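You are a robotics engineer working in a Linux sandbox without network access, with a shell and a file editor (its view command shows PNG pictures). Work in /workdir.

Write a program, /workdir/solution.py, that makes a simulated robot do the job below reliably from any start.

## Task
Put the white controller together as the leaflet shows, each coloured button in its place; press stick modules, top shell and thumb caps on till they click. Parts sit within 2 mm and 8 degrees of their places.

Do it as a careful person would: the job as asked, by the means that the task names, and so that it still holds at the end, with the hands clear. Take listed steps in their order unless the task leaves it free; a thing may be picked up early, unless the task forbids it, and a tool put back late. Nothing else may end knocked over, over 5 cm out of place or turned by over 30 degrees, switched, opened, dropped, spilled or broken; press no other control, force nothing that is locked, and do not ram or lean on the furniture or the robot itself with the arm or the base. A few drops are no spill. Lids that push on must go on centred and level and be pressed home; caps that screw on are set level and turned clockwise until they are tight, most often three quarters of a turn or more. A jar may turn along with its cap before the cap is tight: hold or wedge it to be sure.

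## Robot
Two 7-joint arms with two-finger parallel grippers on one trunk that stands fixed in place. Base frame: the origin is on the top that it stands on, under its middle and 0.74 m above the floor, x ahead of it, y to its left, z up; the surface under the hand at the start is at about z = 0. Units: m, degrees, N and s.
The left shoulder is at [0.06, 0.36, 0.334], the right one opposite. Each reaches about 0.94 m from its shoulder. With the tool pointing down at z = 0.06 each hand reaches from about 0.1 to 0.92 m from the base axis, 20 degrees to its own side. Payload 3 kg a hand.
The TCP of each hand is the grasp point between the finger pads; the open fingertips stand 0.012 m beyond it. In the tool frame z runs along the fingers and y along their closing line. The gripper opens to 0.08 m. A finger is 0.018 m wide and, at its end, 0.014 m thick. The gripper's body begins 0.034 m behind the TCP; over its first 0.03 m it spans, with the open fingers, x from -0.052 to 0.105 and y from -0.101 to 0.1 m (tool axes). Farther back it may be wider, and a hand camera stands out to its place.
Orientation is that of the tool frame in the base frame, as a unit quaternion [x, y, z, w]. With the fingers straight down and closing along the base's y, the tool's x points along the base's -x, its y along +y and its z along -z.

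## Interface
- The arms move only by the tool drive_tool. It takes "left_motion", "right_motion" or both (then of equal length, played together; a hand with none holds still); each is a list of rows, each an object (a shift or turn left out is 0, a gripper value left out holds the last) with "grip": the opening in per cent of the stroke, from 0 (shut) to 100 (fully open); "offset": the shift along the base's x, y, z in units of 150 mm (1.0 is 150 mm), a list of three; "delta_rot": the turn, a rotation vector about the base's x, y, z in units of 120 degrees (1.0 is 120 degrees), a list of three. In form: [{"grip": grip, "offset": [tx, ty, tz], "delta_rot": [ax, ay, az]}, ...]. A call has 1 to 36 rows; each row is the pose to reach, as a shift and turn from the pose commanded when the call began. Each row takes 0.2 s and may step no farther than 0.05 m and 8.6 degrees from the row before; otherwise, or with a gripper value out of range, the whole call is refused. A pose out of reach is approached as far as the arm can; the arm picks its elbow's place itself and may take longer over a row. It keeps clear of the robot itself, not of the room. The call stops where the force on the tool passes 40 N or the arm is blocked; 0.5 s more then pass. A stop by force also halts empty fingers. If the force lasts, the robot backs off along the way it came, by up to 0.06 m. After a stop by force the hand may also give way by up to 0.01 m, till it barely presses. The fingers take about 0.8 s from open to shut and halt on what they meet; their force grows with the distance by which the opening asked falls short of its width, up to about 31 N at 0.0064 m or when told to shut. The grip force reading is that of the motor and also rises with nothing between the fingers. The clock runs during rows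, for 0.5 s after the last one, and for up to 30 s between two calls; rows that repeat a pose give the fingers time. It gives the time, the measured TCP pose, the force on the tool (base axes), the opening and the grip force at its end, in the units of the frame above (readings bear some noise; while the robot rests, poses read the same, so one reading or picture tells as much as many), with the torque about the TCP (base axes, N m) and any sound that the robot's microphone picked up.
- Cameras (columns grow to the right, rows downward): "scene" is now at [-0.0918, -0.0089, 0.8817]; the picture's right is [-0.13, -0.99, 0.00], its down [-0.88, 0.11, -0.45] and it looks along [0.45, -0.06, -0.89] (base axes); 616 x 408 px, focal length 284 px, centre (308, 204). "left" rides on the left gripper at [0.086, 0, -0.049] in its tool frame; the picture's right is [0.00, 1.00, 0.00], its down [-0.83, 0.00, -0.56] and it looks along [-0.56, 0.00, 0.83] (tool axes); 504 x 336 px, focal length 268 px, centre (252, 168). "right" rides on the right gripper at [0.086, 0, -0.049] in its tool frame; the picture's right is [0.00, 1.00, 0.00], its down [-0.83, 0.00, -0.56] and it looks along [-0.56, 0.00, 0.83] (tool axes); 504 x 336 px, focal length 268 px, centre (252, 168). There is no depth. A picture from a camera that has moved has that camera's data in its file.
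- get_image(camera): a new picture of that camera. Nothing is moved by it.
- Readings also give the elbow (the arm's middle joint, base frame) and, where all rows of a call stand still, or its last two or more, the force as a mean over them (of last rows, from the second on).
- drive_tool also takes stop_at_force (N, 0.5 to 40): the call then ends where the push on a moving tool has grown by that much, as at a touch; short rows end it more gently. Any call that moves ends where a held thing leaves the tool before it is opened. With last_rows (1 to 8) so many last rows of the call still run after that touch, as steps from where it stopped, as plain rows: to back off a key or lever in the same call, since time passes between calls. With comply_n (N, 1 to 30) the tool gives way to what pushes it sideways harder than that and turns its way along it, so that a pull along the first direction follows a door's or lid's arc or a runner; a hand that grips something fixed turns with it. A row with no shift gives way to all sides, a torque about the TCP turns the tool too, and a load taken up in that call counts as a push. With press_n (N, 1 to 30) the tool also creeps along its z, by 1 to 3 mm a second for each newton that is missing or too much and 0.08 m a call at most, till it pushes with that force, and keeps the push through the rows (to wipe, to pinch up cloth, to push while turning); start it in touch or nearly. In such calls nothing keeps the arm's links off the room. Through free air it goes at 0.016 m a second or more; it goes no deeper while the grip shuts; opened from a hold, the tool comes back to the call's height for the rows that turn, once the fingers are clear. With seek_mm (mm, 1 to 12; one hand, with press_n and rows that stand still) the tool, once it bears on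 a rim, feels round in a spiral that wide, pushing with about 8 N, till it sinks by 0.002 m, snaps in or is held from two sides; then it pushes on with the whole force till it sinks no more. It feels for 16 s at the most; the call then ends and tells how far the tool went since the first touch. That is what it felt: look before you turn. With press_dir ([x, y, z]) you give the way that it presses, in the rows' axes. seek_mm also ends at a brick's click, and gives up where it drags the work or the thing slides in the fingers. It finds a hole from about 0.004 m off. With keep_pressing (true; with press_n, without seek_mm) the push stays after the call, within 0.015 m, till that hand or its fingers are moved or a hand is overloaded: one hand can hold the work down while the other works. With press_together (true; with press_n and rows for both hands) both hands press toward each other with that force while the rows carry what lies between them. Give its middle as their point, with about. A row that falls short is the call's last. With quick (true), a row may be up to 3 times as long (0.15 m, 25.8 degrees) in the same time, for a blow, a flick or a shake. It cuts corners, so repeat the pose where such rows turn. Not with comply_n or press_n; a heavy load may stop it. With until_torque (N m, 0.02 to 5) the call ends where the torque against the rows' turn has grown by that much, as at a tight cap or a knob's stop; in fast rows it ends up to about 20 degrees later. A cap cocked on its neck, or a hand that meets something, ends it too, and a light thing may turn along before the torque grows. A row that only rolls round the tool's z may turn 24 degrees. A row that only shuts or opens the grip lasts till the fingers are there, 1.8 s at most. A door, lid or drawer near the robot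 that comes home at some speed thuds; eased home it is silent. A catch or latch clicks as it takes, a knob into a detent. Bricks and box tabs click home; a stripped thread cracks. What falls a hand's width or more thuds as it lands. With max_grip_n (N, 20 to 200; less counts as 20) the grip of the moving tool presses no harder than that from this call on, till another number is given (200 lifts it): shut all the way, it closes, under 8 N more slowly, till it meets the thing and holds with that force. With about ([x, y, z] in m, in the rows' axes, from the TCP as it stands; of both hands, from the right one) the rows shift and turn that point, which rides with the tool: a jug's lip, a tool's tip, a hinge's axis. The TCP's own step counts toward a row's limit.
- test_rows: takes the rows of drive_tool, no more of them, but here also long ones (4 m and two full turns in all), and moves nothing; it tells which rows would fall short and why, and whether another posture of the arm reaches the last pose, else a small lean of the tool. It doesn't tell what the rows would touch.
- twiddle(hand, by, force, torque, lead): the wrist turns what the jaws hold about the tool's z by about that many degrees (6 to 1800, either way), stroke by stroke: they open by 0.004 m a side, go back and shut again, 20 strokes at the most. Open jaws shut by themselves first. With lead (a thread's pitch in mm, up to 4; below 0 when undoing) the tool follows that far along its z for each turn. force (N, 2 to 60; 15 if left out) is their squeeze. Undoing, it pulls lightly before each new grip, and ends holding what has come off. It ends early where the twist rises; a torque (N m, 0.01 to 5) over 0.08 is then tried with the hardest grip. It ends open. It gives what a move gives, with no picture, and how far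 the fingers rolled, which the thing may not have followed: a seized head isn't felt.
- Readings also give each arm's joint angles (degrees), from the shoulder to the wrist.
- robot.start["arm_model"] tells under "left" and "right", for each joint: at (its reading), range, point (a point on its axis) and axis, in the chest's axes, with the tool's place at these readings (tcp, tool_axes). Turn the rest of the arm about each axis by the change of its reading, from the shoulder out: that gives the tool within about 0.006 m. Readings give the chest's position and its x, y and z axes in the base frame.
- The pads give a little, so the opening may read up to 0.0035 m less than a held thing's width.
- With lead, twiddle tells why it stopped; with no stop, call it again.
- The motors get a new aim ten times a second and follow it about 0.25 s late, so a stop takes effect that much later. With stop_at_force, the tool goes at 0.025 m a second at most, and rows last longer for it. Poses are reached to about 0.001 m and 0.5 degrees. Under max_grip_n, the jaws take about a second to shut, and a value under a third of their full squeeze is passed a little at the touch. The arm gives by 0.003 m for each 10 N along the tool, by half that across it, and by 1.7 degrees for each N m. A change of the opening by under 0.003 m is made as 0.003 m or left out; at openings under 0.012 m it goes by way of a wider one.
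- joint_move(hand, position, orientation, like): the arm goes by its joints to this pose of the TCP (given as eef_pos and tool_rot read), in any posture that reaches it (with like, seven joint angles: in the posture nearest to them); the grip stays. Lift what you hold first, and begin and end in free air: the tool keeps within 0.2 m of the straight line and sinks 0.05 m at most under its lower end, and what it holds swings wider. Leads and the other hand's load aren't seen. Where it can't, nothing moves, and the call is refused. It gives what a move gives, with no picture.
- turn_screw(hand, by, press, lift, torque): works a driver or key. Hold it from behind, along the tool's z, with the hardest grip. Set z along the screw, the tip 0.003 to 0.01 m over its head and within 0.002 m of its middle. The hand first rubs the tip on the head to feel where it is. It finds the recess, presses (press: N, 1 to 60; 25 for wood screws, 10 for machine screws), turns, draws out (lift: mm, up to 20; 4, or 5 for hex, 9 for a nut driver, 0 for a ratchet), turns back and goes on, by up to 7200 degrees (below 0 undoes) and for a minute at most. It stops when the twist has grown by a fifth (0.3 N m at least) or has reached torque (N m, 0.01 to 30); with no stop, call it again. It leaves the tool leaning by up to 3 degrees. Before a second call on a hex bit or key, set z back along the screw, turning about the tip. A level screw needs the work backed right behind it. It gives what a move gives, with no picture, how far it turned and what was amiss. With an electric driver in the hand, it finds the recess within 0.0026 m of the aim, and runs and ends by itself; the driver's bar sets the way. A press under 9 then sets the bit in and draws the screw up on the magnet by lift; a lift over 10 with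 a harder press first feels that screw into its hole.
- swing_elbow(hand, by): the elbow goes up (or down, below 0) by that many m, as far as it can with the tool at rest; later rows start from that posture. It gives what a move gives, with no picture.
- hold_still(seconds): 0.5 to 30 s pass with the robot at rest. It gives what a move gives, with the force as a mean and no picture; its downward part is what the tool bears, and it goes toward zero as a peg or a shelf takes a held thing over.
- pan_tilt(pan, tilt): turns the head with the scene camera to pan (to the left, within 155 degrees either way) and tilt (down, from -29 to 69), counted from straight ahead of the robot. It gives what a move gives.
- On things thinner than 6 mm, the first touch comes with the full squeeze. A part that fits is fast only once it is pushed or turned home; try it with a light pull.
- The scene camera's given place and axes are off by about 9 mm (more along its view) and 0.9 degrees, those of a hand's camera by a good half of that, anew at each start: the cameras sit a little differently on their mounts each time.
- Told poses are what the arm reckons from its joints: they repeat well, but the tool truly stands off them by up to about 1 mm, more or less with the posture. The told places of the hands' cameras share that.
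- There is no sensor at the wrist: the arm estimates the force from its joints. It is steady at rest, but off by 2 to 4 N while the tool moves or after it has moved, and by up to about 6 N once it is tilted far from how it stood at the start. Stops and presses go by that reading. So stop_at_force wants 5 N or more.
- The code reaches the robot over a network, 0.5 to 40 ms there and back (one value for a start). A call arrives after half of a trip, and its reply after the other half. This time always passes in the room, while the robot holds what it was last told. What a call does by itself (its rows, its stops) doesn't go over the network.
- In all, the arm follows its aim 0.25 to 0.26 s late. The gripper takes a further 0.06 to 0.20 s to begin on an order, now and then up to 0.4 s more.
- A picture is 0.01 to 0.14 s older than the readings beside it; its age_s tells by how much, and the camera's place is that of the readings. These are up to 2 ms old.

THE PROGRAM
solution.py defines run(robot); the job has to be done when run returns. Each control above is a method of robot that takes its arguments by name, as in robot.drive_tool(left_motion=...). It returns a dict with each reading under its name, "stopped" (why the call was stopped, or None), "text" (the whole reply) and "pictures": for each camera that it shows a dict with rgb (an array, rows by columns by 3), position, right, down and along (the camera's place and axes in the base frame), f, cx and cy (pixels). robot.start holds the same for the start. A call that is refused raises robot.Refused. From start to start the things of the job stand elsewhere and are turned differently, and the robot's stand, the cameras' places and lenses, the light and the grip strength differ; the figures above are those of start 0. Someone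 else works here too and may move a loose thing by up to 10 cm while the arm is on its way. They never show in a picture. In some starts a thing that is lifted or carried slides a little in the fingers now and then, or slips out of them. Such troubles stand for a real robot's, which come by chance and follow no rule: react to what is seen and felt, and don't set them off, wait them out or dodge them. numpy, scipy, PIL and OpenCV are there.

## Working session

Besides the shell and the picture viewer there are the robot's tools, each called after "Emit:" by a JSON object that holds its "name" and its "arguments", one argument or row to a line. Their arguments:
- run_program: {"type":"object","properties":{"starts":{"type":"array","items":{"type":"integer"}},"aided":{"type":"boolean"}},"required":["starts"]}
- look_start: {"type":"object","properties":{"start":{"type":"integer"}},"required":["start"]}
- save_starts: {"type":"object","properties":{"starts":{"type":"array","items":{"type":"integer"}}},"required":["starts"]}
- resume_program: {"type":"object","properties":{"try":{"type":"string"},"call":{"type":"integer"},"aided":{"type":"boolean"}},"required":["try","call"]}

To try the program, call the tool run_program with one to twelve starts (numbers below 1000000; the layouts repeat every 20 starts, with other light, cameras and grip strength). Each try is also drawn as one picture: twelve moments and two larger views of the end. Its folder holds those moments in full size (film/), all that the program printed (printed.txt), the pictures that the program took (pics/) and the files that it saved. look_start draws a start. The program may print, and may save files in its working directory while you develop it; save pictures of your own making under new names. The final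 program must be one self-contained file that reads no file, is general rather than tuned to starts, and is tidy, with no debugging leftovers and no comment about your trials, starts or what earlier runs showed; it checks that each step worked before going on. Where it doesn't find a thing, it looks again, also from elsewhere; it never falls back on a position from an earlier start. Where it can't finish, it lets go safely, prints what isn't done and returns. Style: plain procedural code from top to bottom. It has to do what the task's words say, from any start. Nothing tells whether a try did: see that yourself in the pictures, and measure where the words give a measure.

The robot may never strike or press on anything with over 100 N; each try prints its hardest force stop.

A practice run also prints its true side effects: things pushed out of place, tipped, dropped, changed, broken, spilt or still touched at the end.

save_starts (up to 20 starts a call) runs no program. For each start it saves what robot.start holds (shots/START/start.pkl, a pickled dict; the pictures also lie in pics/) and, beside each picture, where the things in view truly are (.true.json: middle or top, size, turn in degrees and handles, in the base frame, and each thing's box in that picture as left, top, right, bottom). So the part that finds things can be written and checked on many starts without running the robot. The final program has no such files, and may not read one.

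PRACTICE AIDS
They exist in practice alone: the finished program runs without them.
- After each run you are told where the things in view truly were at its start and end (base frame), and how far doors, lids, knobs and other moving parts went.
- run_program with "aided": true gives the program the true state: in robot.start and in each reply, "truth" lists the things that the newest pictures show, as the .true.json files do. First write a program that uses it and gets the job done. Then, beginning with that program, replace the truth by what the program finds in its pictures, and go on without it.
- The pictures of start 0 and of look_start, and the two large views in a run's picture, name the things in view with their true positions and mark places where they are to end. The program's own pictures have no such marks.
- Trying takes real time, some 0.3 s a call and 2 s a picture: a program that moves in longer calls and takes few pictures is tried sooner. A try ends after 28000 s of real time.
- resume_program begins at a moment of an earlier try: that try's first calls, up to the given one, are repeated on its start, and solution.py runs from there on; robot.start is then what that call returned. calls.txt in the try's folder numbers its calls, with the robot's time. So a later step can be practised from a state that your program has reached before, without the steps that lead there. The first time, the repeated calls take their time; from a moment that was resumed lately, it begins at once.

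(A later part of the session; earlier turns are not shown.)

Emit:
{"name": "run_program", "arguments": {
  "starts": [1,7,8,9,10,11,18,19,22,23,35,36],
  "aided": true
}}

```text
start 1: the program ran to its end; ended at 1424 s after 870 calls; force stops 0; side effects: none; picture: runs/029_start1/film.png
truly, at the start (base frame, m): controller battery middle [0.469, -0.274, 0.011], turned 41.0 degrees; controller board middle [0.273, 0.11, 0.011], turned -90.0 degrees; button pad middle [0.277, -0.406, 0.003], turned -101.0 degrees; direction pad middle [0.348, -0.424, 0.009], turned -78.0 degrees; top shell middle [0.397, 0.11, 0.016], turned -90.0 degrees; controller leaflet middle [0.613, -0.098, 0.133], turned -90.0 degrees; work tray middle [0.345, -0.07, 0.008], turned -90.0 degrees; lower shell middle [0.316, -0.07, 0.017], turned -90.0 degrees; seal tester lid middle [0.95, -0.391, 0.282], turned to -0.0 degrees (shut 0.0, open 100.0); seal tester middle [0.95, -0.396, 0.197], turned -180.0 degrees
truly, at the end (base frame, m): direction pad middle [0.343, -0.028, 0.032], turned -90.0 degrees; top shell middle [0.316, -0.07, 0.029], turned -90.0 degrees; seal tester power switch middle [0.855, -0.255, 0.198], turned to -12.0 degrees (shut -12.0, open 12.0); seal tester lid middle [0.95, -0.391, 0.282], turned to -0.0 degrees (shut 0.0, open 100.0); controller leaflet middle [0.613, -0.098, 0.133], turned -90.0 degrees; seal tester middle [0.95, -0.396, 0.197], turned -180.0 degrees; phone middle [0.95, -0.1, 0.145], turned 87.0 degrees
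truly, parts that move: seal tester lid turns from 0 (shut) to 100 (open) degrees: -0 at the start, -0 to -0 on the way, -0 at the end; seal tester power switch turns from -12 (shut) to 12 (open) degrees: -12 at the start, -12 to -12 on the way, -12 at the end

start 7: the program ran to its end; ended at 1656 s after 995 calls; force stops 1, the hardest at 47 N; side effects: none; picture: runs/029_start7/film.png
truly, at the start (base frame, m): rumble motor middle [0.486, -0.135, 0.012], turned 176.0 degrees; controller battery middle [0.373, -0.112, 0.011], turned -90.0 degrees; controller board middle [0.267, 0.191, 0.011], turned 52.0 degrees; button pad middle [0.399, -0.208, 0.01], turned -157.0 degrees; orange button middle [0.486, -0.049, 0.009], turned 24.0 degrees; direction pad middle [0.308, -0.251, 0.013], turned 114.0 degrees; top shell middle [0.398, 0.21, 0.016], turned -90.0 degrees; controller leaflet middle [0.615, -0.006, 0.133], turned -88.0 degrees; work tray middle [0.345, 0.03, 0.008], turned -90.0 degrees; lower shell middle [0.316, 0.03, 0.017], turned -90.0 degrees; seal tester lid middle [0.95, -0.291, 0.282], turned to -0.0 degrees (shut 0.0, open 100.0); seal tester middle [0.95, -0.296, 0.197], turned -180.0 degrees
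truly, at the end (base frame, m): controller board middle [0.339, 0.029, 0.022], turned -89.0 degrees; teal button middle [0.343, -0.001, 0.033], turned -170.0 degrees; direction pad middle [0.341, 0.071, 0.032], turned 91.0 degrees; stick module middle [0.325, 0.043, 0.034], turned -89.0 degrees; stick module middle [0.326, 0.013, 0.034], turned 91.0 degrees; top shell middle [0.316, 0.029, 0.029], turned -89.0 degrees; thumb cap middle [0.325, 0.043, 0.046], turned 177.0 degrees; thumb cap middle [0.326, 0.013, 0.046], turned -83.0 degrees; seal tester lid middle [0.95, -0.291, 0.282], turned to -0.0 degrees (shut 0.0, open 100.0); seal tester middle [0.95, -0.296, 0.197], turned -180.0 degrees; controller leaflet middle [0.615, -0.006, 0.133], turned -88.0 degrees
truly, parts that move: seal tester lid turns from 0 (shut) to 100 (open) degrees: -0 at the start, -0 to -0 on the way, -0 at the end

start 8: the program ran to its end; ended at 966 s after 620 calls; force stops 1, the hardest at 40 N; side effects: none; picture: runs/029_start8/film.png
truly, at the start (base frame, m): rumble motor middle [0.417, -0.154, 0.019], turned 96.0 degrees; rumble motor middle [0.395, 0.05, 0.019], turned 126.0 degrees; controller battery middle [0.474, -0.162, 0.011], turned 50.0 degrees; controller board middle [0.273, 0.21, 0.011], turned -90.0 degrees; button pad middle [0.247, -0.239, 0.01], turned -133.0 degrees; direction pad middle [0.499, -0.258, 0.009], turned -27.0 degrees; stick module middle [0.305, -0.087, 0.015], turned -176.0 degrees; stick module middle [0.313, -0.15, 0.018], turned -90.0 degrees; top shell middle [0.407, 0.238, 0.016], turned 85.0 degrees; thumb cap middle [0.257, -0.15, 0.014], turned -90.0 degrees; controller leaflet middle [0.621, 0.056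, 0.133], turned -89.0 degrees; work tray middle [0.345, 0.03, 0.008], turned -90.0 degrees; lower shell middle [0.316, 0.03, 0.017], turned -90.0 degrees; seal tester lid middle [0.95, -0.291, 0.282], turned to -0.0 degrees (shut 0.0, open 100.0); seal tester middle [0.95, -0.296, 0.197], turned -180.0 degrees
truly, at the end (base frame, m): yellow button middle [0.355, -0.012, 0.033], turned -57.0 degrees; orange button middle [0.33, -0.012, 0.033], turned -88.0 degrees; teal button middle [0.342, 0.0, 0.033], turned 67.0 degrees; direction pad middle [0.343, 0.072, 0.032], turned 90.0 degrees; stick module middle [0.326, 0.015, 0.034], turned 0.0 degrees; stick module middle [0.326, 0.045, 0.034], turned -90.0 degrees; top shell middle [0.316, 0.03, 0.029], turned -90.0 degrees; thumb cap middle [0.326, 0.045, 0.046], turned -92.0 degrees; thumb cap middle [0.326, 0.015, 0.046], turned -135.0 degrees; seal tester lid middle [0.95, -0.291, 0.282], turned to -0.0 degrees (shut 0.0, open 100.0); seal tester middle [0.95, -0.296, 0.197], turned -180.0 degrees
truly, parts that move: seal tester lid turns from 0 (shut) to 100 (open) degrees: -0 at the start, -0 to -0 on the way, -0 at the end

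start 9: the program ran to its end; ended at 1898 s after 1135 calls; force stops 1, the hardest at 40 N; side effects: none; picture: runs/029_start9/film.png
truly, at the start (base frame, m): rumble motor middle [0.411, 0.103, 0.019], turned -50.0 degrees; controller battery middle [0.373, -0.112, 0.011], turned -90.0 degrees; controller board middle [0.273, 0.21, 0.011], turned -90.0 degrees; button pad middle [0.264, -0.331, 0.003], turned 14.0 degrees; purple button middle [0.489, -0.034, 0.009], turned -122.0 degrees; orange button middle [0.483, -0.162, 0.009], turned -105.0 degrees; direction pad middle [0.385, -0.213, 0.016], turned -20.0 degrees; top shell middle [0.405, 0.213, 0.016], turned 12.0 degrees; controller leaflet middle [0.61, 0.03, 0.133], turned -90.0 degrees; work tray middle [0.345, 0.03, 0.008], turned -90.0 degrees; lower shell middle [0.316, 0.03, 0.017], turned -90.0 degrees; seal tester lid middle [0.95, -0.291, 0.282], turned to -0.0 degrees (shut 0.0, open 100.0); seal tester middle [0.95, -0.296, 0.197], turned -180.0 degrees; phone middle [0.95, 0.0, 0.145], turned 87.0 degrees
truly, at the end (base frame, m): controller board middle [0.339, 0.03, 0.022], turned -90.0 degrees; yellow button middle [0.355, -0.012, 0.033], turned -59.0 degrees; teal button middle [0.342, 0.0, 0.033], turned 30.0 degrees; direction pad middle [0.343, 0.072, 0.032], turned 0.0 degrees; stick module middle [0.326, 0.045, 0.034], turned -90.0 degrees; stick module middle [0.326, 0.015, 0.034], turned -90.0 degrees; top shell middle [0.316, 0.03, 0.029], turned -90.0 degrees; thumb cap middle [0.326, 0.045, 0.047], turned 178.0 degrees; thumb cap middle [0.326, 0.015, 0.046], turned 26.0 degrees; seal tester lid middle [0.95, -0.291, 0.282], turned to -0.0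 degrees (shut 0.0, open 100.0); seal tester middle [0.95, -0.296, 0.197], turned -180.0 degrees
truly, parts that move: seal tester lid turns from 0 (shut) to 100 (open) degrees: -0 at the start, -0 to -0 on the way, -0 at the end

start 10: the program ran to its end; ended at 2489 s after 1453 calls; force stops 1, the hardest at 40 N; side effects: none; picture: runs/029_start10/film.png
truly, at the start (base frame, m): rumble motor middle [0.47, -0.041, 0.019], turned 1.0 degrees; rumble motor middle [0.498, 0.015, 0.01], turned 88.0 degrees; controller battery middle [0.409, -0.15, 0.011], turned -118.0 degrees; controller board middle [0.262, 0.212, 0.011], turned 78.0 degrees; button pad middle [0.449, -0.279, 0.003], turned -110.0 degrees; teal button middle [0.472, -0.128, 0.016], turned -125.0 degrees; direction pad middle [0.375, -0.324, 0.009], turned 89.0 degrees; stick module middle [0.313, -0.1, 0.018], turned -90.0 degrees; stick module middle [0.314, -0.138, 0.015], turned -113.0 degrees; top shell middle [0.397, 0.21, 0.016], turned -90.0 degrees; thumb cap middle [0.257, -0.1, 0.014], turned -90.0 degrees; thumb cap middle [0.258, -0.159, 0.014], turned 56.0 degrees; controller leaflet middle [0.621, 0.038, 0.133], turned -91.0 degrees; seal tester power switch middle [0.855, -0.155, 0.198], turned to -12.0 degrees (shut -12.0, open 12.0); work tray middle [0.345, 0.03, 0.008], turned -90.0 degrees; lower shell middle [0.316, 0.03, 0.017], turned -90.0 degrees
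truly, at the end (base frame, m): teal button middle [0.342, 0.001, 0.033], turned 90.0 degrees; direction pad middle [0.342, 0.072, 0.032], turned 90.0 degrees; stick module middle [0.325, 0.045, 0.034], turned -90.0 degrees; stick module middle [0.325, 0.015, 0.034], turned -91.0 degrees; top shell middle [0.316, 0.031, 0.029], turned -90.0 degrees; thumb cap middle [0.325, 0.045, 0.046], turned -95.0 degrees; thumb cap middle [0.325, 0.015, 0.046], turned 142.0 degrees; seal tester lid middle [0.95, -0.291, 0.282], turned to -0.0 degrees (shut 0.0, open 100.0); seal tester middle [0.95, -0.296, 0.197], turned -180.0 degrees
truly, parts that move: seal tester power switch turns from -12 (shut) to 12 (open) degrees: -12 at the start, -12 to -12 on the way, -12 at the end; seal tester lid turns from 0 (shut) to 100 (open) degrees: -0 at the start, -0 to -0 on the way, -0 at the end

start 11: the program ran to its end; ended at 1057 s after 672 calls; force stops 0; side effects: none; picture: runs/029_start11/film.png
truly, at the start (base frame, m): rumble motor middle [0.436, -0.177, 0.012], turned -115.0 degrees; rumble motor middle [0.436, -0.098, 0.012], turned -29.0 degrees; controller battery middle [0.395, -0.043, 0.011], turned 16.0 degrees; controller board middle [0.225, 0.2, 0.011], turned 59.0 degrees; button pad middle [0.158, -0.276, 0.003], turned -96.0 degrees; direction pad middle [0.384, -0.312, 0.009], turned 110.0 degrees; top shell middle [0.381, 0.205, 0.016], turned -84.0 degrees; controller leaflet middle [0.569, 0.035, 0.133], turned -89.0 degrees; work tray middle [0.295, 0.03, 0.008], turned -90.0 degrees; seal tester lid middle [0.9, -0.291, 0.282], turned to -0.0 degrees (shut 0.0, open 100.0); seal tester middle [0.9, -0.296, 0.197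], turned -180.0 degrees; phone middle [0.9, 0.0, 0.145], turned 87.0 degrees; lower shell middle [0.266, 0.03, 0.017], turned -90.0 degrees
truly, at the end (base frame, m): controller board middle [0.288, 0.031, 0.022], turned -90.0 degrees; teal button middle [0.292, 0.001, 0.033], turned 166.0 degrees; direction pad middle [0.292, 0.072, 0.032], turned 90.0 degrees; stick module middle [0.275, 0.045, 0.034], turned 0.0 degrees; stick module middle [0.275, 0.015, 0.034], turned -91.0 degrees; top shell middle [0.265, 0.03, 0.029], turned -90.0 degrees; thumb cap middle [0.275, 0.046, 0.047], turned -99.0 degrees; thumb cap middle [0.275, 0.015, 0.046], turned -93.0 degrees; seal tester lid middle [0.9, -0.291, 0.282], turned to -0.0 degrees (shut 0.0, open 100.0); seal tester middle [0.9, -0.296, 0.197], turned -180.0 degrees
truly, parts that move: seal tester lid turns from 0 (shut) to 100 (open) degrees: -0 at the start, -0 to -0 on the way, -0 at the end

start 18: the program ran to its end; ended at 1752 s after 928 calls; force stops 0; side effects: none; picture: runs/029_start18/film.png
truly, at the start (base frame, m): rumble motor middle [0.412, -0.118, 0.019], turned 39.0 degrees; controller battery middle [0.334, -0.114, 0.011], turned 164.0 degrees; controller board middle [0.233, 0.214, 0.011], turned 109.0 degrees; button pad middle [0.397, -0.23, 0.01], turned -100.0 degrees; direction pad middle [0.276, -0.244, 0.015], turned 52.0 degrees; top shell middle [0.347, 0.21, 0.016], turned -90.0 degrees; seal tester power switch middle [0.805, -0.155, 0.198], turned to -12.0 degrees (shut -12.0, open 12.0); controller leaflet middle [0.56, 0.03, 0.133], turned -90.0 degrees; seal tester lid middle [0.9, -0.291, 0.282], turned to -0.0 degrees (shut 0.0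, open 100.0); seal tester middle [0.9, -0.296, 0.197], turned -180.0 degrees; phone middle [0.9, 0.0, 0.145], turned 87.0 degrees
truly, at the end (base frame, m): rumble motor middle [0.24, -0.029, 0.022], turned -91.0 degrees; rumble motor middle [0.24, 0.088, 0.022], turned -87.0 degrees; controller board middle [0.289, 0.028, 0.025], turned -99.0 degrees; button pad middle [0.397, -0.23, 0.01], turned -100.0 degrees; yellow button middle [0.399, -0.038, 0.016], turned 49.0 degrees; purple button middle [0.395, -0.074, 0.016], turned 99.0 degrees; orange button middle [0.442, 0.193, 0.005], turned 91.0 degrees; teal button middle [0.422, 0.029, 0.016], turned 174.0 degrees; direction pad middle [0.269, 0.19, 0.016], turned 150.0 degrees; stick module middle [0.272, 0.015, 0.035], turned 81.0 degrees; stick module middle [0.276, 0.045, 0.035], turned -99.0 degrees; top shell middle [0.305, -0.149, 0.016], turned -90.0 degrees; thumb cap middle [0.207, -0.1, 0.014], turned -90.0 degrees; thumb cap middle [0.207, -0.15, 0.014], turned -90.0 degrees; seal tester lid middle [0.9, -0.291, 0.282], turned to -0.0 degrees (shut 0.0, open 100.0); seal tester middle [0.9, -0.296, 0.197], turned -180.0 degrees
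truly, parts that move: seal tester power switch turns from -12 (shut) to 12 (open) degrees: -12 at the start, -12 to -12 on the way, -12 at the end; seal tester lid turns from 0 (shut) to 100 (open) degrees: -0 at the start, -0 to -0 on the way, -0 at the end
Not finished: the direction pad could not be put in - still to be put in: direction pad, button pad, teal button, yellow button, purple button, orange button, top shell, cap, cap

start 19: the program ran to its end; ended at 2442 s after 703 calls; force stops 5, the hardest at 54 N; side effects: none; picture: runs/029_start19/film.png
truly, at the start (base frame, m): controller battery middle [0.407, 0.097, 0.011], turned 164.0 degrees; controller board middle [0.209, 0.186, 0.011], turned -87.0 degrees; button pad middle [0.283, -0.28, 0.003], turned -17.0 degrees; direction pad middle [0.18, -0.196, 0.016], turned -102.0 degrees; top shell middle [0.348, 0.21, 0.016], turned -90.0 degrees; seal tester power switch middle [0.805, -0.156, 0.198], turned to -12.0 degrees (shut -12.0, open 12.0); seal tester test button middle [0.85, -0.157, 0.198], slid to -0.0 (shut 0.0, open 0.003); seal tester lid middle [0.9, -0.291, 0.282], turned to -0.0 degrees (shut 0.0, open 100.0); controller leaflet middle [0.567, 0.013, 0.133], turned -90.0 degrees; seal tester middle [0.9, -0.296, 0.197], turned -180.0 degrees; phone middle [0.9, 0.0, 0.145], turned 87.0 degrees
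truly, at the end (base frame, m): rumble motor middle [0.239, 0.086, 0.022], turned -89.0 degrees; rumble motor middle [0.24, -0.03, 0.022], turned -88.0 degrees; controller board middle [0.288, 0.029, 0.022], turned -89.0 degrees; button pad middle [0.292, -0.013, 0.026], turned 0.0 degrees; yellow button middle [0.207, 0.171, 0.012], turned -60.0 degrees; purple button middle [0.343, 0.043, 0.016], turned -71.0 degrees; direction pad middle [0.291, 0.071, 0.032], turned -89.0 degrees; stick module middle [0.274, 0.014, 0.034], turned 1.0 degrees; stick module middle [0.274, 0.044, 0.034], turned -89.0 degrees; top shell middle [0.347, 0.209, 0.016], turned -90.0 degrees; lower shell middle [0.265, 0.028, 0.017], turned -89.0 degrees; work tray middle [0.294, 0.029, 0.008], turned -90.0 degrees; controller leaflet middle [0.567, 0.013, 0.133], turned -90.0 degrees
truly, parts that move: seal tester power switch turns from -12 (shut) to 12 (open) degrees: -12 at the start, -12 to -12 on the way, -12 at the end; seal tester test button slides from 0 (shut) to 3 (open) mm: -0 at the start, -0 to -0 on the way, -0 at the end; seal tester lid turns from 0 (shut) to 100 (open) degrees: -0 at the start, -0 to -0 on the way, -0 at the end
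Not finished: the yellow button could not be put in - still to be put in: yellow button, purple button, orange button, top shell, cap, cap

start 22: the program ran to its end; ended at 1837 s after 1072 calls; force stops 3, the hardest at 40 N; side effects: none; picture: runs/029_start22/film.png
truly, at the start (base frame, m): rumble motor middle [0.45, -0.109, 0.019], turned -173.0 degrees; rumble motor middle [0.44, -0.036, 0.019], turned -70.0 degrees; controller battery middle [0.373, -0.112, 0.011], turned -90.0 degrees; controller board middle [0.273, 0.21, 0.011], turned -90.0 degrees; button pad middle [0.487, -0.226, 0.007], turned 36.0 degrees; teal button middle [0.483, -0.092, 0.009], turned 76.0 degrees; direction pad middle [0.417, -0.295, 0.009], turned 23.0 degrees; stick module middle [0.313, -0.1, 0.018], turned -90.0 degrees; stick module middle [0.313, -0.15, 0.018], turned -90.0 degrees; top shell middle [0.398, 0.21, 0.016], turned -90.0 degrees; thumb cap middle [0.257, -0.1, 0.014], turned -90.0 degrees; thumb cap middle [0.257, -0.15, 0.014], turned -90.0 degrees; controller leaflet middle [0.609, 0.046, 0.133], turned -90.0 degrees; work tray middle [0.345, 0.03, 0.008], turned -90.0 degrees; lower shell middle [0.316, 0.03, 0.017], turned -90.0 degrees; seal tester lid middle [0.95, -0.291, 0.282], turned to -0.0 degrees (shut 0.0, open 100.0)
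truly, at the end (base frame, m): yellow button middle [0.355, -0.013, 0.033], turned 82.0 degrees; teal button middle [0.342, -0.001, 0.033], turned -167.0 degrees; direction pad middle [0.342, 0.071, 0.032], turned -90.0 degrees; stick module middle [0.326, 0.044, 0.034], turned -90.0 degrees; stick module middle [0.326, 0.014, 0.034], turned -91.0 degrees; top shell middle [0.316, 0.029, 0.029], turned -90.0 degrees; thumb cap middle [0.326, 0.044, 0.046], turned -90.0 degrees; thumb cap middle [0.326, 0.014, 0.046], turned -75.0 degrees; seal tester lid middle [0.95, -0.291, 0.282], turned to -0.0 degrees (shut 0.0, open 100.0); seal tester middle [0.95, -0.296, 0.197], turned -180.0 degrees
truly, parts that move: seal tester lid turns from 0 (shut) to 100 (open) degrees: -0 at the start, -0 to -0 on the way, -0 at the end

start 23: the program ran to its end; ended at 1617 s after 690 calls; force stops 17, the hardest at 64 N; side effects: none; picture: runs/029_start23/film.png
truly, at the start (base frame, m): rumble motor middle [0.401, 0.06, 0.019], turned 18.0 degrees; controller battery middle [0.39, -0.149, 0.011], turned 25.0 degrees; controller board middle [0.295, 0.221, 0.011], turned -78.0 degrees; button pad middle [0.281, -0.248, 0.008], turned -35.0 degrees; direction pad middle [0.457, -0.272, 0.009], turned 82.0 degrees; top shell middle [0.398, 0.21, 0.016], turned -90.0 degrees; controller leaflet middle [0.599, 0.065, 0.133], turned -92.0 degrees; seal tester lid middle [0.95, -0.291, 0.282], turned to -0.0 degrees (shut 0.0, open 100.0); seal tester middle [0.95, -0.296, 0.197], turned -180.0 degrees; phone middle [0.95, 0.0, 0.145], turned 87.0 degrees; work tray middle [0.345, 0.03, 0.008], turned -90.0 degrees; lower shell middle [0.316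, 0.03, 0.017], turned -90.0 degrees
truly, at the end (base frame, m): rumble motor middle [0.29, 0.09, 0.022], turned -91.0 degrees; rumble motor middle [0.402, -0.191, 0.019], turned 101.0 degrees; controller battery middle [0.334, 0.031, 0.014], turned 90.0 degrees; controller board middle [0.295, 0.221, 0.011], turned -78.0 degrees; button pad middle [0.281, -0.249, 0.008], turned -37.0 degrees; yellow button middle [0.413, 0.025, 0.016], turned 76.0 degrees; purple button middle [0.434, -0.042, 0.016], turned 35.0 degrees; orange button middle [0.385, 0.012, 0.016], turned -95.0 degrees; teal button middle [0.463, 0.084, 0.016], turned 140.0 degrees; direction pad middle [0.457, -0.272, 0.009], turned 82.0 degrees; stick module middle [0.325, -0.088, 0.015], turned -6.0 degrees; stick module middle [0.313, -0.15, 0.018], turned -90.0 degrees; top shell middle [0.397, 0.21, 0.016], turned -90.0 degrees; thumb cap middle [0.257, -0.1, 0.014], turned -90.0 degrees; thumb cap middle [0.262, -0.135, 0.014], turned -117.0 degrees; seal tester lid middle [0.95, -0.291, 0.282], turned to -0.0 degrees (shut 0.0, open 100.0)
truly, parts that move: seal tester lid turns from 0 (shut) to 100 (open) degrees: -0 at the start, -0 to -0 on the way, -0 at the end
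Not finished: the motor could not be put in - still to be put in: motor, board, module, module, direction pad, button pad, teal button, yellow button, purple button, orange button, top shell, cap, cap

start 35: the program ran to its end; ended at 1683 s after 909 calls; force stops 2, the hardest at 40 N; side effects: none; picture: runs/029_start35/film.png
truly, at the start (base frame, m): rumble motor middle [0.395, 0.025, 0.019], turned 106.0 degrees; rumble motor middle [0.441, -0.096, 0.019], turned 33.0 degrees; controller battery middle [0.423, 0.082, 0.011], turned -136.0 degrees; controller board middle [0.296, 0.232, 0.011], turned -81.0 degrees; button pad middle [0.236, -0.208, 0.01], turned 77.0 degrees; direction pad middle [0.437, -0.3, 0.009], turned 66.0 degrees; top shell middle [0.397, 0.21, 0.016], turned -90.0 degrees; controller leaflet middle [0.614, 0.026, 0.133], turned -90.0 degrees; seal tester lid middle [0.95, -0.291, 0.282], turned to -0.0 degrees (shut 0.0, open 100.0); seal tester middle [0.95, -0.296, 0.197], turned -180.0 degrees; work tray middle [0.345, 0.03, 0.008], turned -90.0 degrees; lower shell middle [0.316, 0.03, 0.017], turned -90.0 degrees
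truly, at the end (base frame, m): rumble motor middle [0.291, 0.088, 0.022], turned -90.0 degrees; rumble motor middle [0.291, -0.029, 0.022], turned -93.0 degrees; controller board middle [0.339, 0.03, 0.022], turned -90.0 degrees; button pad middle [0.236, -0.208, 0.01], turned 77.0 degrees; purple button middle [0.405, -0.058, 0.016], turned 180.0 degrees; orange button middle [0.484, 0.015, 0.005], turned -91.0 degrees; teal button middle [0.421, -0.028, 0.016], turned 162.0 degrees; direction pad middle [0.437, -0.3, 0.009], turned 66.0 degrees; stick module middle [0.308, -0.02, 0.022], turned -134.0 degrees; stick module middle [0.326, 0.045, 0.034], turned -91.0 degrees; top shell middle [0.397, 0.21, 0.016], turned -90.0 degrees; thumb cap middle [0.257, -0.1, 0.014], turned -90.0 degrees; thumb cap middle [0.27, -0.141, 0.014], turned -96.0 degrees; seal tester lid middle [0.95, -0.291, 0.282], turned to -0.0 degrees (shut 0.0, open 100.0); seal tester middle [0.95, -0.296, 0.197], turned -180.0 degrees
truly, parts that move: seal tester lid turns from 0 (shut) to 100 (open) degrees: -0 at the start, -0 to -0 on the way, -0 at the end
Not finished: the module could not be put in - still to be put in: module, direction pad, button pad, teal button, yellow button, purple button, orange button, top shell, cap, cap

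start 36: the program ran to its end; ended at 1527 s after 764 calls; force stops 2, the hardest at 40 N; side effects: none; picture: runs/029_start36/film.png
truly, at the start (base frame, m): rumble motor middle [0.491, 0.096, 0.01], turned -89.0 degrees; rumble motor middle [0.394, 0.078, 0.019], turned -74.0 degrees; controller battery middle [0.444, -0.039, 0.011], turned 64.0 degrees; controller board middle [0.273, 0.21, 0.011], turned -90.0 degrees; button pad middle [0.477, -0.196, 0.01], turned -1.0 degrees; yellow button middle [0.427, -0.098, 0.016], turned -158.0 degrees; orange button middle [0.46, 0.045, 0.016], turned 22.0 degrees; teal button middle [0.448, -0.129, 0.016], turned -3.0 degrees; direction pad middle [0.442, -0.309, 0.009], turned 57.0 degrees; top shell middle [0.398, 0.21, 0.016], turned -90.0 degrees; controller leaflet middle [0.618, 0.06, 0.133], turned -88.0 degrees; work tray middle [0.345, 0.03, 0.008], turned -90.0 degrees; lower shell middle [0.316, 0.03, 0.017], turned -90.0 degrees
truly, at the end (base frame, m): rumble motor middle [0.291, -0.029, 0.022], turned -91.0 degrees; rumble motor middle [0.291, 0.088, 0.022], turned -90.0 degrees; controller board middle [0.339, 0.03, 0.022], turned -90.0 degrees; button pad middle [0.481, -0.196, 0.009], turned -2.0 degrees; yellow button middle [0.427, -0.098, 0.016], turned -158.0 degrees; orange button middle [0.46, 0.045, 0.016], turned 22.0 degrees; teal button middle [0.448, -0.129, 0.016], turned -3.0 degrees; direction pad middle [0.442, -0.309, 0.009], turned 57.0 degrees; stick module middle [0.287, 0.055, 0.015], turned -80.0 degrees; stick module middle [0.326, 0.045, 0.034], turned -90.0 degrees; top shell middle [0.397, 0.21, 0.016], turned -90.0 degrees; thumb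 cap middle [0.257, -0.1, 0.014], turned -90.0 degrees; seal tester lid middle [0.95, -0.291, 0.282], turned to -0.0 degrees (shut 0.0, open 100.0); seal tester middle [0.95, -0.296, 0.197], turned -180.0 degrees
truly, parts that move: seal tester lid turns from 0 (shut) to 100 (open) degrees: -0 at the start, -0 to -0 on the way, -0 at the end
Not finished: the module could not be put in - still to be put in: module, direction pad, button pad, teal button, yellow button, purple button, orange button, top shell, cap, cap
```

```bash
cd /workdir; python drops.py 029 | cut -c1-420; python audit.py 029 | cut -c1-400
```

```text
029_start1
   direction pad 12 12 #321: LOST S(t1 0.59) seen(t1 0.61) take#364 put seen(t0 0.62) take#413 check OK
   button pad 25 20 #441: LOST S(t150 0.53) seen(t146 0.66) take#484 put seen(t0 0.68) take#533 check OK
   teal button 0 0 #563: LOST S(t3 0.58) liesin check OK
   cap 25 20 #716: LOST seen(t70 0.61) seen(t0 0.72) take#768 OK

029_start7
   battery 0 0 #80: LOST S(t0 0.84) liesin check OK
   module 40 28 #248: LOST S(t2 0.45) seen(t2 0.51) take#291 put seen(t0 0.54) take#344 OK
   direction pad 0 0 #389: LOST S(t2 0.46) liesin check OK
   teal button 12 12 #467: LOST S(t121 0.70) seen(t124 0.57) take#513 put seen(t95 0.61) take#564 put seen(t96 0.63) take#584 put seen(t89 0.59) take#600 put seen(t0 0.57) take#617 LOST seen(t0 0.70) take#661 check OK
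   purple button 40 28 #713: LOST seen(t0 0.60) take#756 check OK
   orange button 0 0 #781: LOST S(t3 0.53) liesin check OK
   REAL top shell #840: S(t9 0.13) S(t7 0.61) seen(t7 0.64) take#884 put seen(t0 0.84) take#931 OK

029_start8
   direction pad 25 20 #248: LOST seen(t179 0.44) take#293 put seen(t89 0.56) seen(t88 0.47) take#319 put seen(t0 0.63) take#337 check OK
   cap 25 20 #543: LOST seen(t73 0.63) take#586 put seen(t0 0.63) take#606
029_start9
   battery 40 28 #80: LOST S(t32 0.78) noplan S(t32 0.80) noplan DRAG#147 S(t20 0.80) seen(t20 0.74) take#192 put seen(t0 0.86) take#209 check OK
   REAL motor #235: S(t73 0.55) seen(t74 0.49) take#282 put seen(t0 0.63) take#331 check OK
   REAL motor #358: seen(t0 0.56) take#399 check OK
   board 40 28 #430: LOST S(t34 0.29) S(t33 0.44) noplan S(t33 0.58) noplan DRAG#497 S(t9 0.65) noplan DRAG#532 noplan DRAG#569 seen(t0 0.56) take#614 check OK
   orange button 40 28 #811: LOST S(t82 0.67) seen(t83 0.29) take#857 put seen(t91 0.66) take#874 put seen(t90 0.77) take#892 put seen(t0 0.69) take#909 check OK
   cap 0 0 #1068: LOST S(t0 0.70) liesin check OK

029_start10
   motor 40 28 #168: LOST seen(t0 0.57) take#215 check OK
   REAL board #396: seen(t0 0.47) take#442 check OK
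   module 40 28 #513: LOST S(t90 0.50) noplan S(t89 0.55) noplan DRAG#578 S(t94 0.23) S(t61 0.33) S(t85 0.19) noplan S(t89 0.57) noplan DRAG#646 S(t92 0.31) noplan noplan DRAG#714 S(t114 0.30) noplan DRAG#751 S(t89 0.55) seen(t89 0.55) take#800 put seen(t0 0.57) take#818 OK
   teal button 12 12 #892: LOST seen(t90 0.51) take#938 put seen(t89 0.53) take#983 put seen(t89 0.70) take#999 put seen(t0 0.70) take#1016 check OK
   purple button 40 28 #1073: LOST seen(t0 0.71) take#1116 check OK
   orange button 25 20 #1142: LOST seen(t89 0.57) take#1185 put seen(t92 0.62) take#1205 put seen(t89 0.61) take#1224 put seen(t91 0.62) take#1245 put seen(t89 0.69) take#1265 put seen(t90 0.66) take#1284 put seen(t0 0.78) take#1303 check OK

029_start11
   battery 40 28 #80: LOST S(t25 0.72) seen(t24 0.75) take#128 put seen(t0 0.73) take#180 check OK
   cap 0 0 #602: LOST S(t1 0.66) liesin check OK

029_start18
   board 40 28 #176: LOST S(t34 0.09) S(t34 0.34) S(t34 0.50) noplan S(t33 0.54) noplan DRAG#241 noplan DRAG#276 noplan DRAG#311 noplan DRAG#346 seen(t0 0.41) take#390 check OK
   direction pad 25 20 #503: LOST S(t76 0.38) noplan S(t147 0.28) S(t154 0.28) S(t120 0.33) seen(t0 0.75) take#577 put seen(t91 0.09) S(t155 0.36) noplan S(t147 0.27) S(t65 0.30) S(t122 0.31) seen(t91 0.08) S(t66 0.36) seen(t80 0.35) noplan DRAG#690 S(t150 0.31) noplan DRAG#729 S(t154 0.30) seen(t101 0.17) S(t78 0.36) noplan S(t155 0.29) S(t155 0.34) S(t110 0.49) noplan DRAG#835 S(t68 0.35) seen(t69 0.55) take#886 pu
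029_start19
   battery 0 0 #141: LOST S(t0 0.76) liesin check OK

029_start22
   battery 25 20 #82: LOST S(t2 0.70) seen(t0 0.72) take#125 put seen(t0 0.82) take#174 check OK
   motor 40 28 #202: LOST S(t90 0.60) seen(t89 0.51) take#250 put seen(t0 0.61) take#301 check OK
   motor 40 28 #330: LOST S(t92 0.60) noplan S(t92 0.63) noplan DRAG#397 S(t92 0.61) noplan DRAG#432 S(t92 0.63) noplan DRAG#469 S(t92 0.62) noplan DRAG#504 S(t92 0.65) noplan DRAG#541 S(t93 0.61) seen(t93 0.52) take#591 put seen(t0 0.63) take#608 check OK
   direction pad 12 12 #713: LOST S(t0 0.58) seen(t1 0.60) take#758 put seen(t0 0.65) take#810 check OK
   top shell 0 0 #975: LOST S(t0 0.77) liesin check OK

029_start23
   motor 12 12 #103: LOST S(t0 0.58) seen(t0 0.55) take#146 put S(t24 0.29) S(t19 0.37) S(t18 0.24) seen(t0 0.59) take#197 check OK
   motor 25 20 #226: LOST S(t29 0.20) S(t18 0.20) S(t122 0.25) seen(t88 0.53) take#277 put S(t119 0.19) S(t73 0.18) S(t122 0.25) seen(t0 0.23) S(t124 0.36) noplan S(t121 0.19) S(t23 0.25) S(t123 0.28) seen(t87 0.12) S(t124 0.38) noplan DRAG#423 S(t123 0.19) S(t70 0.23) S(t123 0.27) seen(t92 0.17) S(t123 0.37) noplan DRAG#495 S(t64 0.22) S(t91 0.22) S(t121 0.22) noplan S(t124 0.37) noplan DRAG#563 S(t119 0.20) S(t91 0
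029_start35
   motor 25 20 #106: LOST S(t0 0.60) seen(t0 0.62) take#149 put seen(t0 0.65) take#202 check OK
   motor 0 0 #232: LOST S(t2 0.58) liesin check OK
   board 40 28 #287: LOST S(t15 0.66) seen(t15 0.48) take#336 put seen(t0 0.53) take#388 LOST seen(t0 0.36) take#438 check OK
   module 25 20 #508: LOST S(t116 0.40) noplan S(t34 0.34) noplan DRAG#573 S(t114 0.39) noplan DRAG#610 S(t93 0.39) noplan DRAG#645 S(t116 0.39) noplan DRAG#682 S(t114 0.30) S(t87 0.39) seen(t17 0.21) S(t58 0.36) seen(t88 0.15) S(t114 0.37) noplan DRAG#798 S(t92 0.39) noplan DRAG#833 S(t116 0.39) noplan DRAG#870 S(t93 0.39) STUCK
029_start36
   motor 0 0 #105: LOST S(t2 0.56) liesin check seen(t0 0.59) take#152 put S(t25 0.24) S(t30 0.30) S(t41 0.20) seen(t0 0.56) take#201 check OK
   module 25 20 #314: LOST seen(t0 0.63) take#357 OK

029_start1 snaps 5 surveys 9 | motor:seen  0.13; direction pad:LOST; button pad:LOST; teal button:LOST; cap:LOST; cap:NO PLAN; cap:SLID
      moto(-1,1 z22 y-1 t0) moto(-1,1 z22 y0 t0) 13
029_start7 snaps 5 surveys 12 | battery:LOST; motor:seek [-1.07 -1.26 -0.15]; module:BUMP #200; module:swing refused; module:HARDEST 121 N; module:BUMP #203; module:swing refused; module:BUMP #205; module:LOST; direction pad:LOST; teal button:LOST; teal button:BUMP #620; teal button:LOST; purple button:LOST; orange button:LOST; top shell:BUMP #837; top shell:LOST; cap:touch2
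      moto(1,1 z22 y-1 t0) moto(0,-0 z22 y1 t0) 13
029_start8 snaps 5 surveys 3 | board:BUMP #155; direction pad:LOST; cap:LOST
      moto(1,1 z22 y1 t0) moto(-1,1 z22 y-1 t0) 13
029_start9 snaps 5 surveys 16 | battery:LOST; battery:NO PLAN; battery:NO PLAN; battery:seek [-0.94 -0.27 0.3 ]; motor:BUMP #235; motor:LOST; motor:thud; motor:BUMP #358; motor:LOST; board:LOST; board:NO PLAN; board:NO PLAN; board:NO PLAN; board:NO PLAN; board:BUMP #613; orange button:LOST; orange button:seen  0.29; top shell:SLID; top shell:SLID; cap:LOST
      moto(-0,-0 z22 y1 t0) moto(0,1 z22 y0 t0) 13
029_start10 snaps 5 surveys 19 | motor:BUMP #104; motor:SLID; motor:LOST; motor:SLID; board:SLID; board:BUMP #396; board:LOST; module:SLID; module:LOST; module:NO PLAN; module:NO PLAN; module:NO PLAN; module:NO PLAN; module:NO PLAN; module:NO PLAN; module:NO PLAN; teal button:LOST; teal button:BUMP #941; purple button:LOST; orange button:LOST; cap:SLID
      moto(1,1 z22 y0 t0) moto(-1,-0 z22 y-1 t0) 13
029_start11 snaps 5 surveys 5 | battery:LOST; module:seen  0.16; button pad:swing refused; cap:LOST
      batt(-1,-0 z14 y0 t180) moto(-0,1 z22 y5 t0) moto(-0,1 z22 y-1 t0) 13
029_start18 snaps 2 surveys 18 | board:LOST; board:NO PLAN; board:NO PLAN; board:NO PLAN; board:NO PLAN; board:NO PLAN; direction pad:LOST; direction pad:NO PLAN; direction pad:seen  0.09; direction pad:NO PLAN; direction pad:seen  0.08; direction pad:seen  0.35; direction pad:NO PLAN; direction pad:NO PLAN; direction pad:seen  0.17; direction pad:NO PLAN; direction pad:NO PLAN; direction pad:STUC
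      moto(-0,-0 z22 y3 t0) moto(-0,-0 z22 y-1 t0) boar(1,0 z25 y-9 t8) modu(-1,1 z35 y-9 t8) modu(-1,-3 z35 y-9 t8) 6
029_start19 snaps 2 surveys 7 | battery:BUMP #80; battery:LOST; motor:seek [-0.55 -2.21 0.1 ]; board:seek [-0.15 -0.74 0.2 ]; module:swing refused; teal button:SLID; teal button:swing refused; yellow button:swing refused; yellow button:GRASP FAILED; yellow button:BUMP #562; yellow button:NO PLAN; yellow button:NO PLAN; yellow button:swing refused; yellow button:NO PLAN; yellow button:swing refused
      moto(0,1 z22 y0 t0) moto(-1,-0 z22 y1 t0) 9
029_start22 snaps 5 surveys 15 | battery:LOST; motor:LOST; motor:LOST; motor:NO PLAN; motor:NO PLAN; motor:NO PLAN; motor:NO PLAN; motor:NO PLAN; motor:NO PLAN; direction pad:LOST; top shell:LOST; top shell:assembly lost; top shell:assembly lost
      moto(-0,1 z22 y-1 t0) moto(-0,-0 z22 y-1 t0) 13
029_start23 snaps 0 surveys 14 | motor:LOST; motor:LOST; motor:swing refused; motor:swing refused; motor:seen  0.23; motor:NO PLAN; motor:seen  0.12; motor:NO PLAN; motor:seen  0.17; motor:NO PLAN; motor:NO PLAN; motor:NO PLAN; motor:BUMP #604; motor:BUMP #606; motor:BUMP #608; motor:BUMP #610; motor:BUMP #612; motor:BUMP #614; motor:BUMP #616; motor:BUMP #619; motor:BUMP #624; motor:BUMP #629; mo
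      moto(-0,1 z22 y-1 t0) 2
029_start35 snaps 1 surveys 18 | motor:LOST; motor:LOST; board:LOST; board:BUMP #391; board:LOST; board:seen  0.36; board:BUMP #437; module:LOST; module:NO PLAN; module:NO PLAN; module:NO PLAN; module:NO PLAN; module:NO PLAN; module:seen  0.21; module:seen  0.15; module:NO PLAN; module:NO PLAN; module:NO PLAN; module:STUCK
      moto(1,1 z22 y0 t0) moto(0,1 z22 y-3 t0) 5
029_start36 snaps 1 surveys 15 | motor:LOST; motor:SLID; module:LOST; module:NO PLAN; module:NO PLAN; module:NO PLAN; module:NO PLAN; module:NO PLAN; module:NO PLAN; module:NO PLAN; module:NO PLAN; module:seen  0.19; module:NO PLAN; module:NO PLAN; module:STUCK
      moto(-0,1 z22 y0 t0) moto(-0,1 z22 y-1 t0) 5
```

```bash
cd /workdir; ls; wc -l src/*.py
```

```text
audit.py
ba.py
bg.py
cal.pkl
cal0.npy
dev.py
drops.py
ed.py
elb.py
exp
gaps.py
gw.py
lg.sh
lib0.py
lib1.py
m1.py
m2.py
m3.py
mk.sh
mount008.npy
mount009.npy
pics
q.py
rec.py
resume.py
rg.sh
runs
shots
solution.py
src
start0
sweep.py
t0.py
t1.py
t10.py
t11.py
t12.py
t13.py
t14.py
t15.py
t16.py
t17.py
t18.py
t19.py
t2.py
t20.py
t21.py
t22.py
t23.py
t24.py
t25.py
t26.py
t27.py
t28.py
t29.py
t3.py
t4.py
t5.py
t6.py
t7.py
t8.py
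t9.py
tmp
tools.py
v.py
   35 src/0_head.py
  134 src/a_geom.py
   26 src/b_models.py
   36 src/b_parts.py
  168 src/c_fit.py
  181 src/d_arm.py
  252 src/e_see.py
  280 src/f_plan.py
  519 src/g_act.py
  102 src/h_job.py
 1733 total
```

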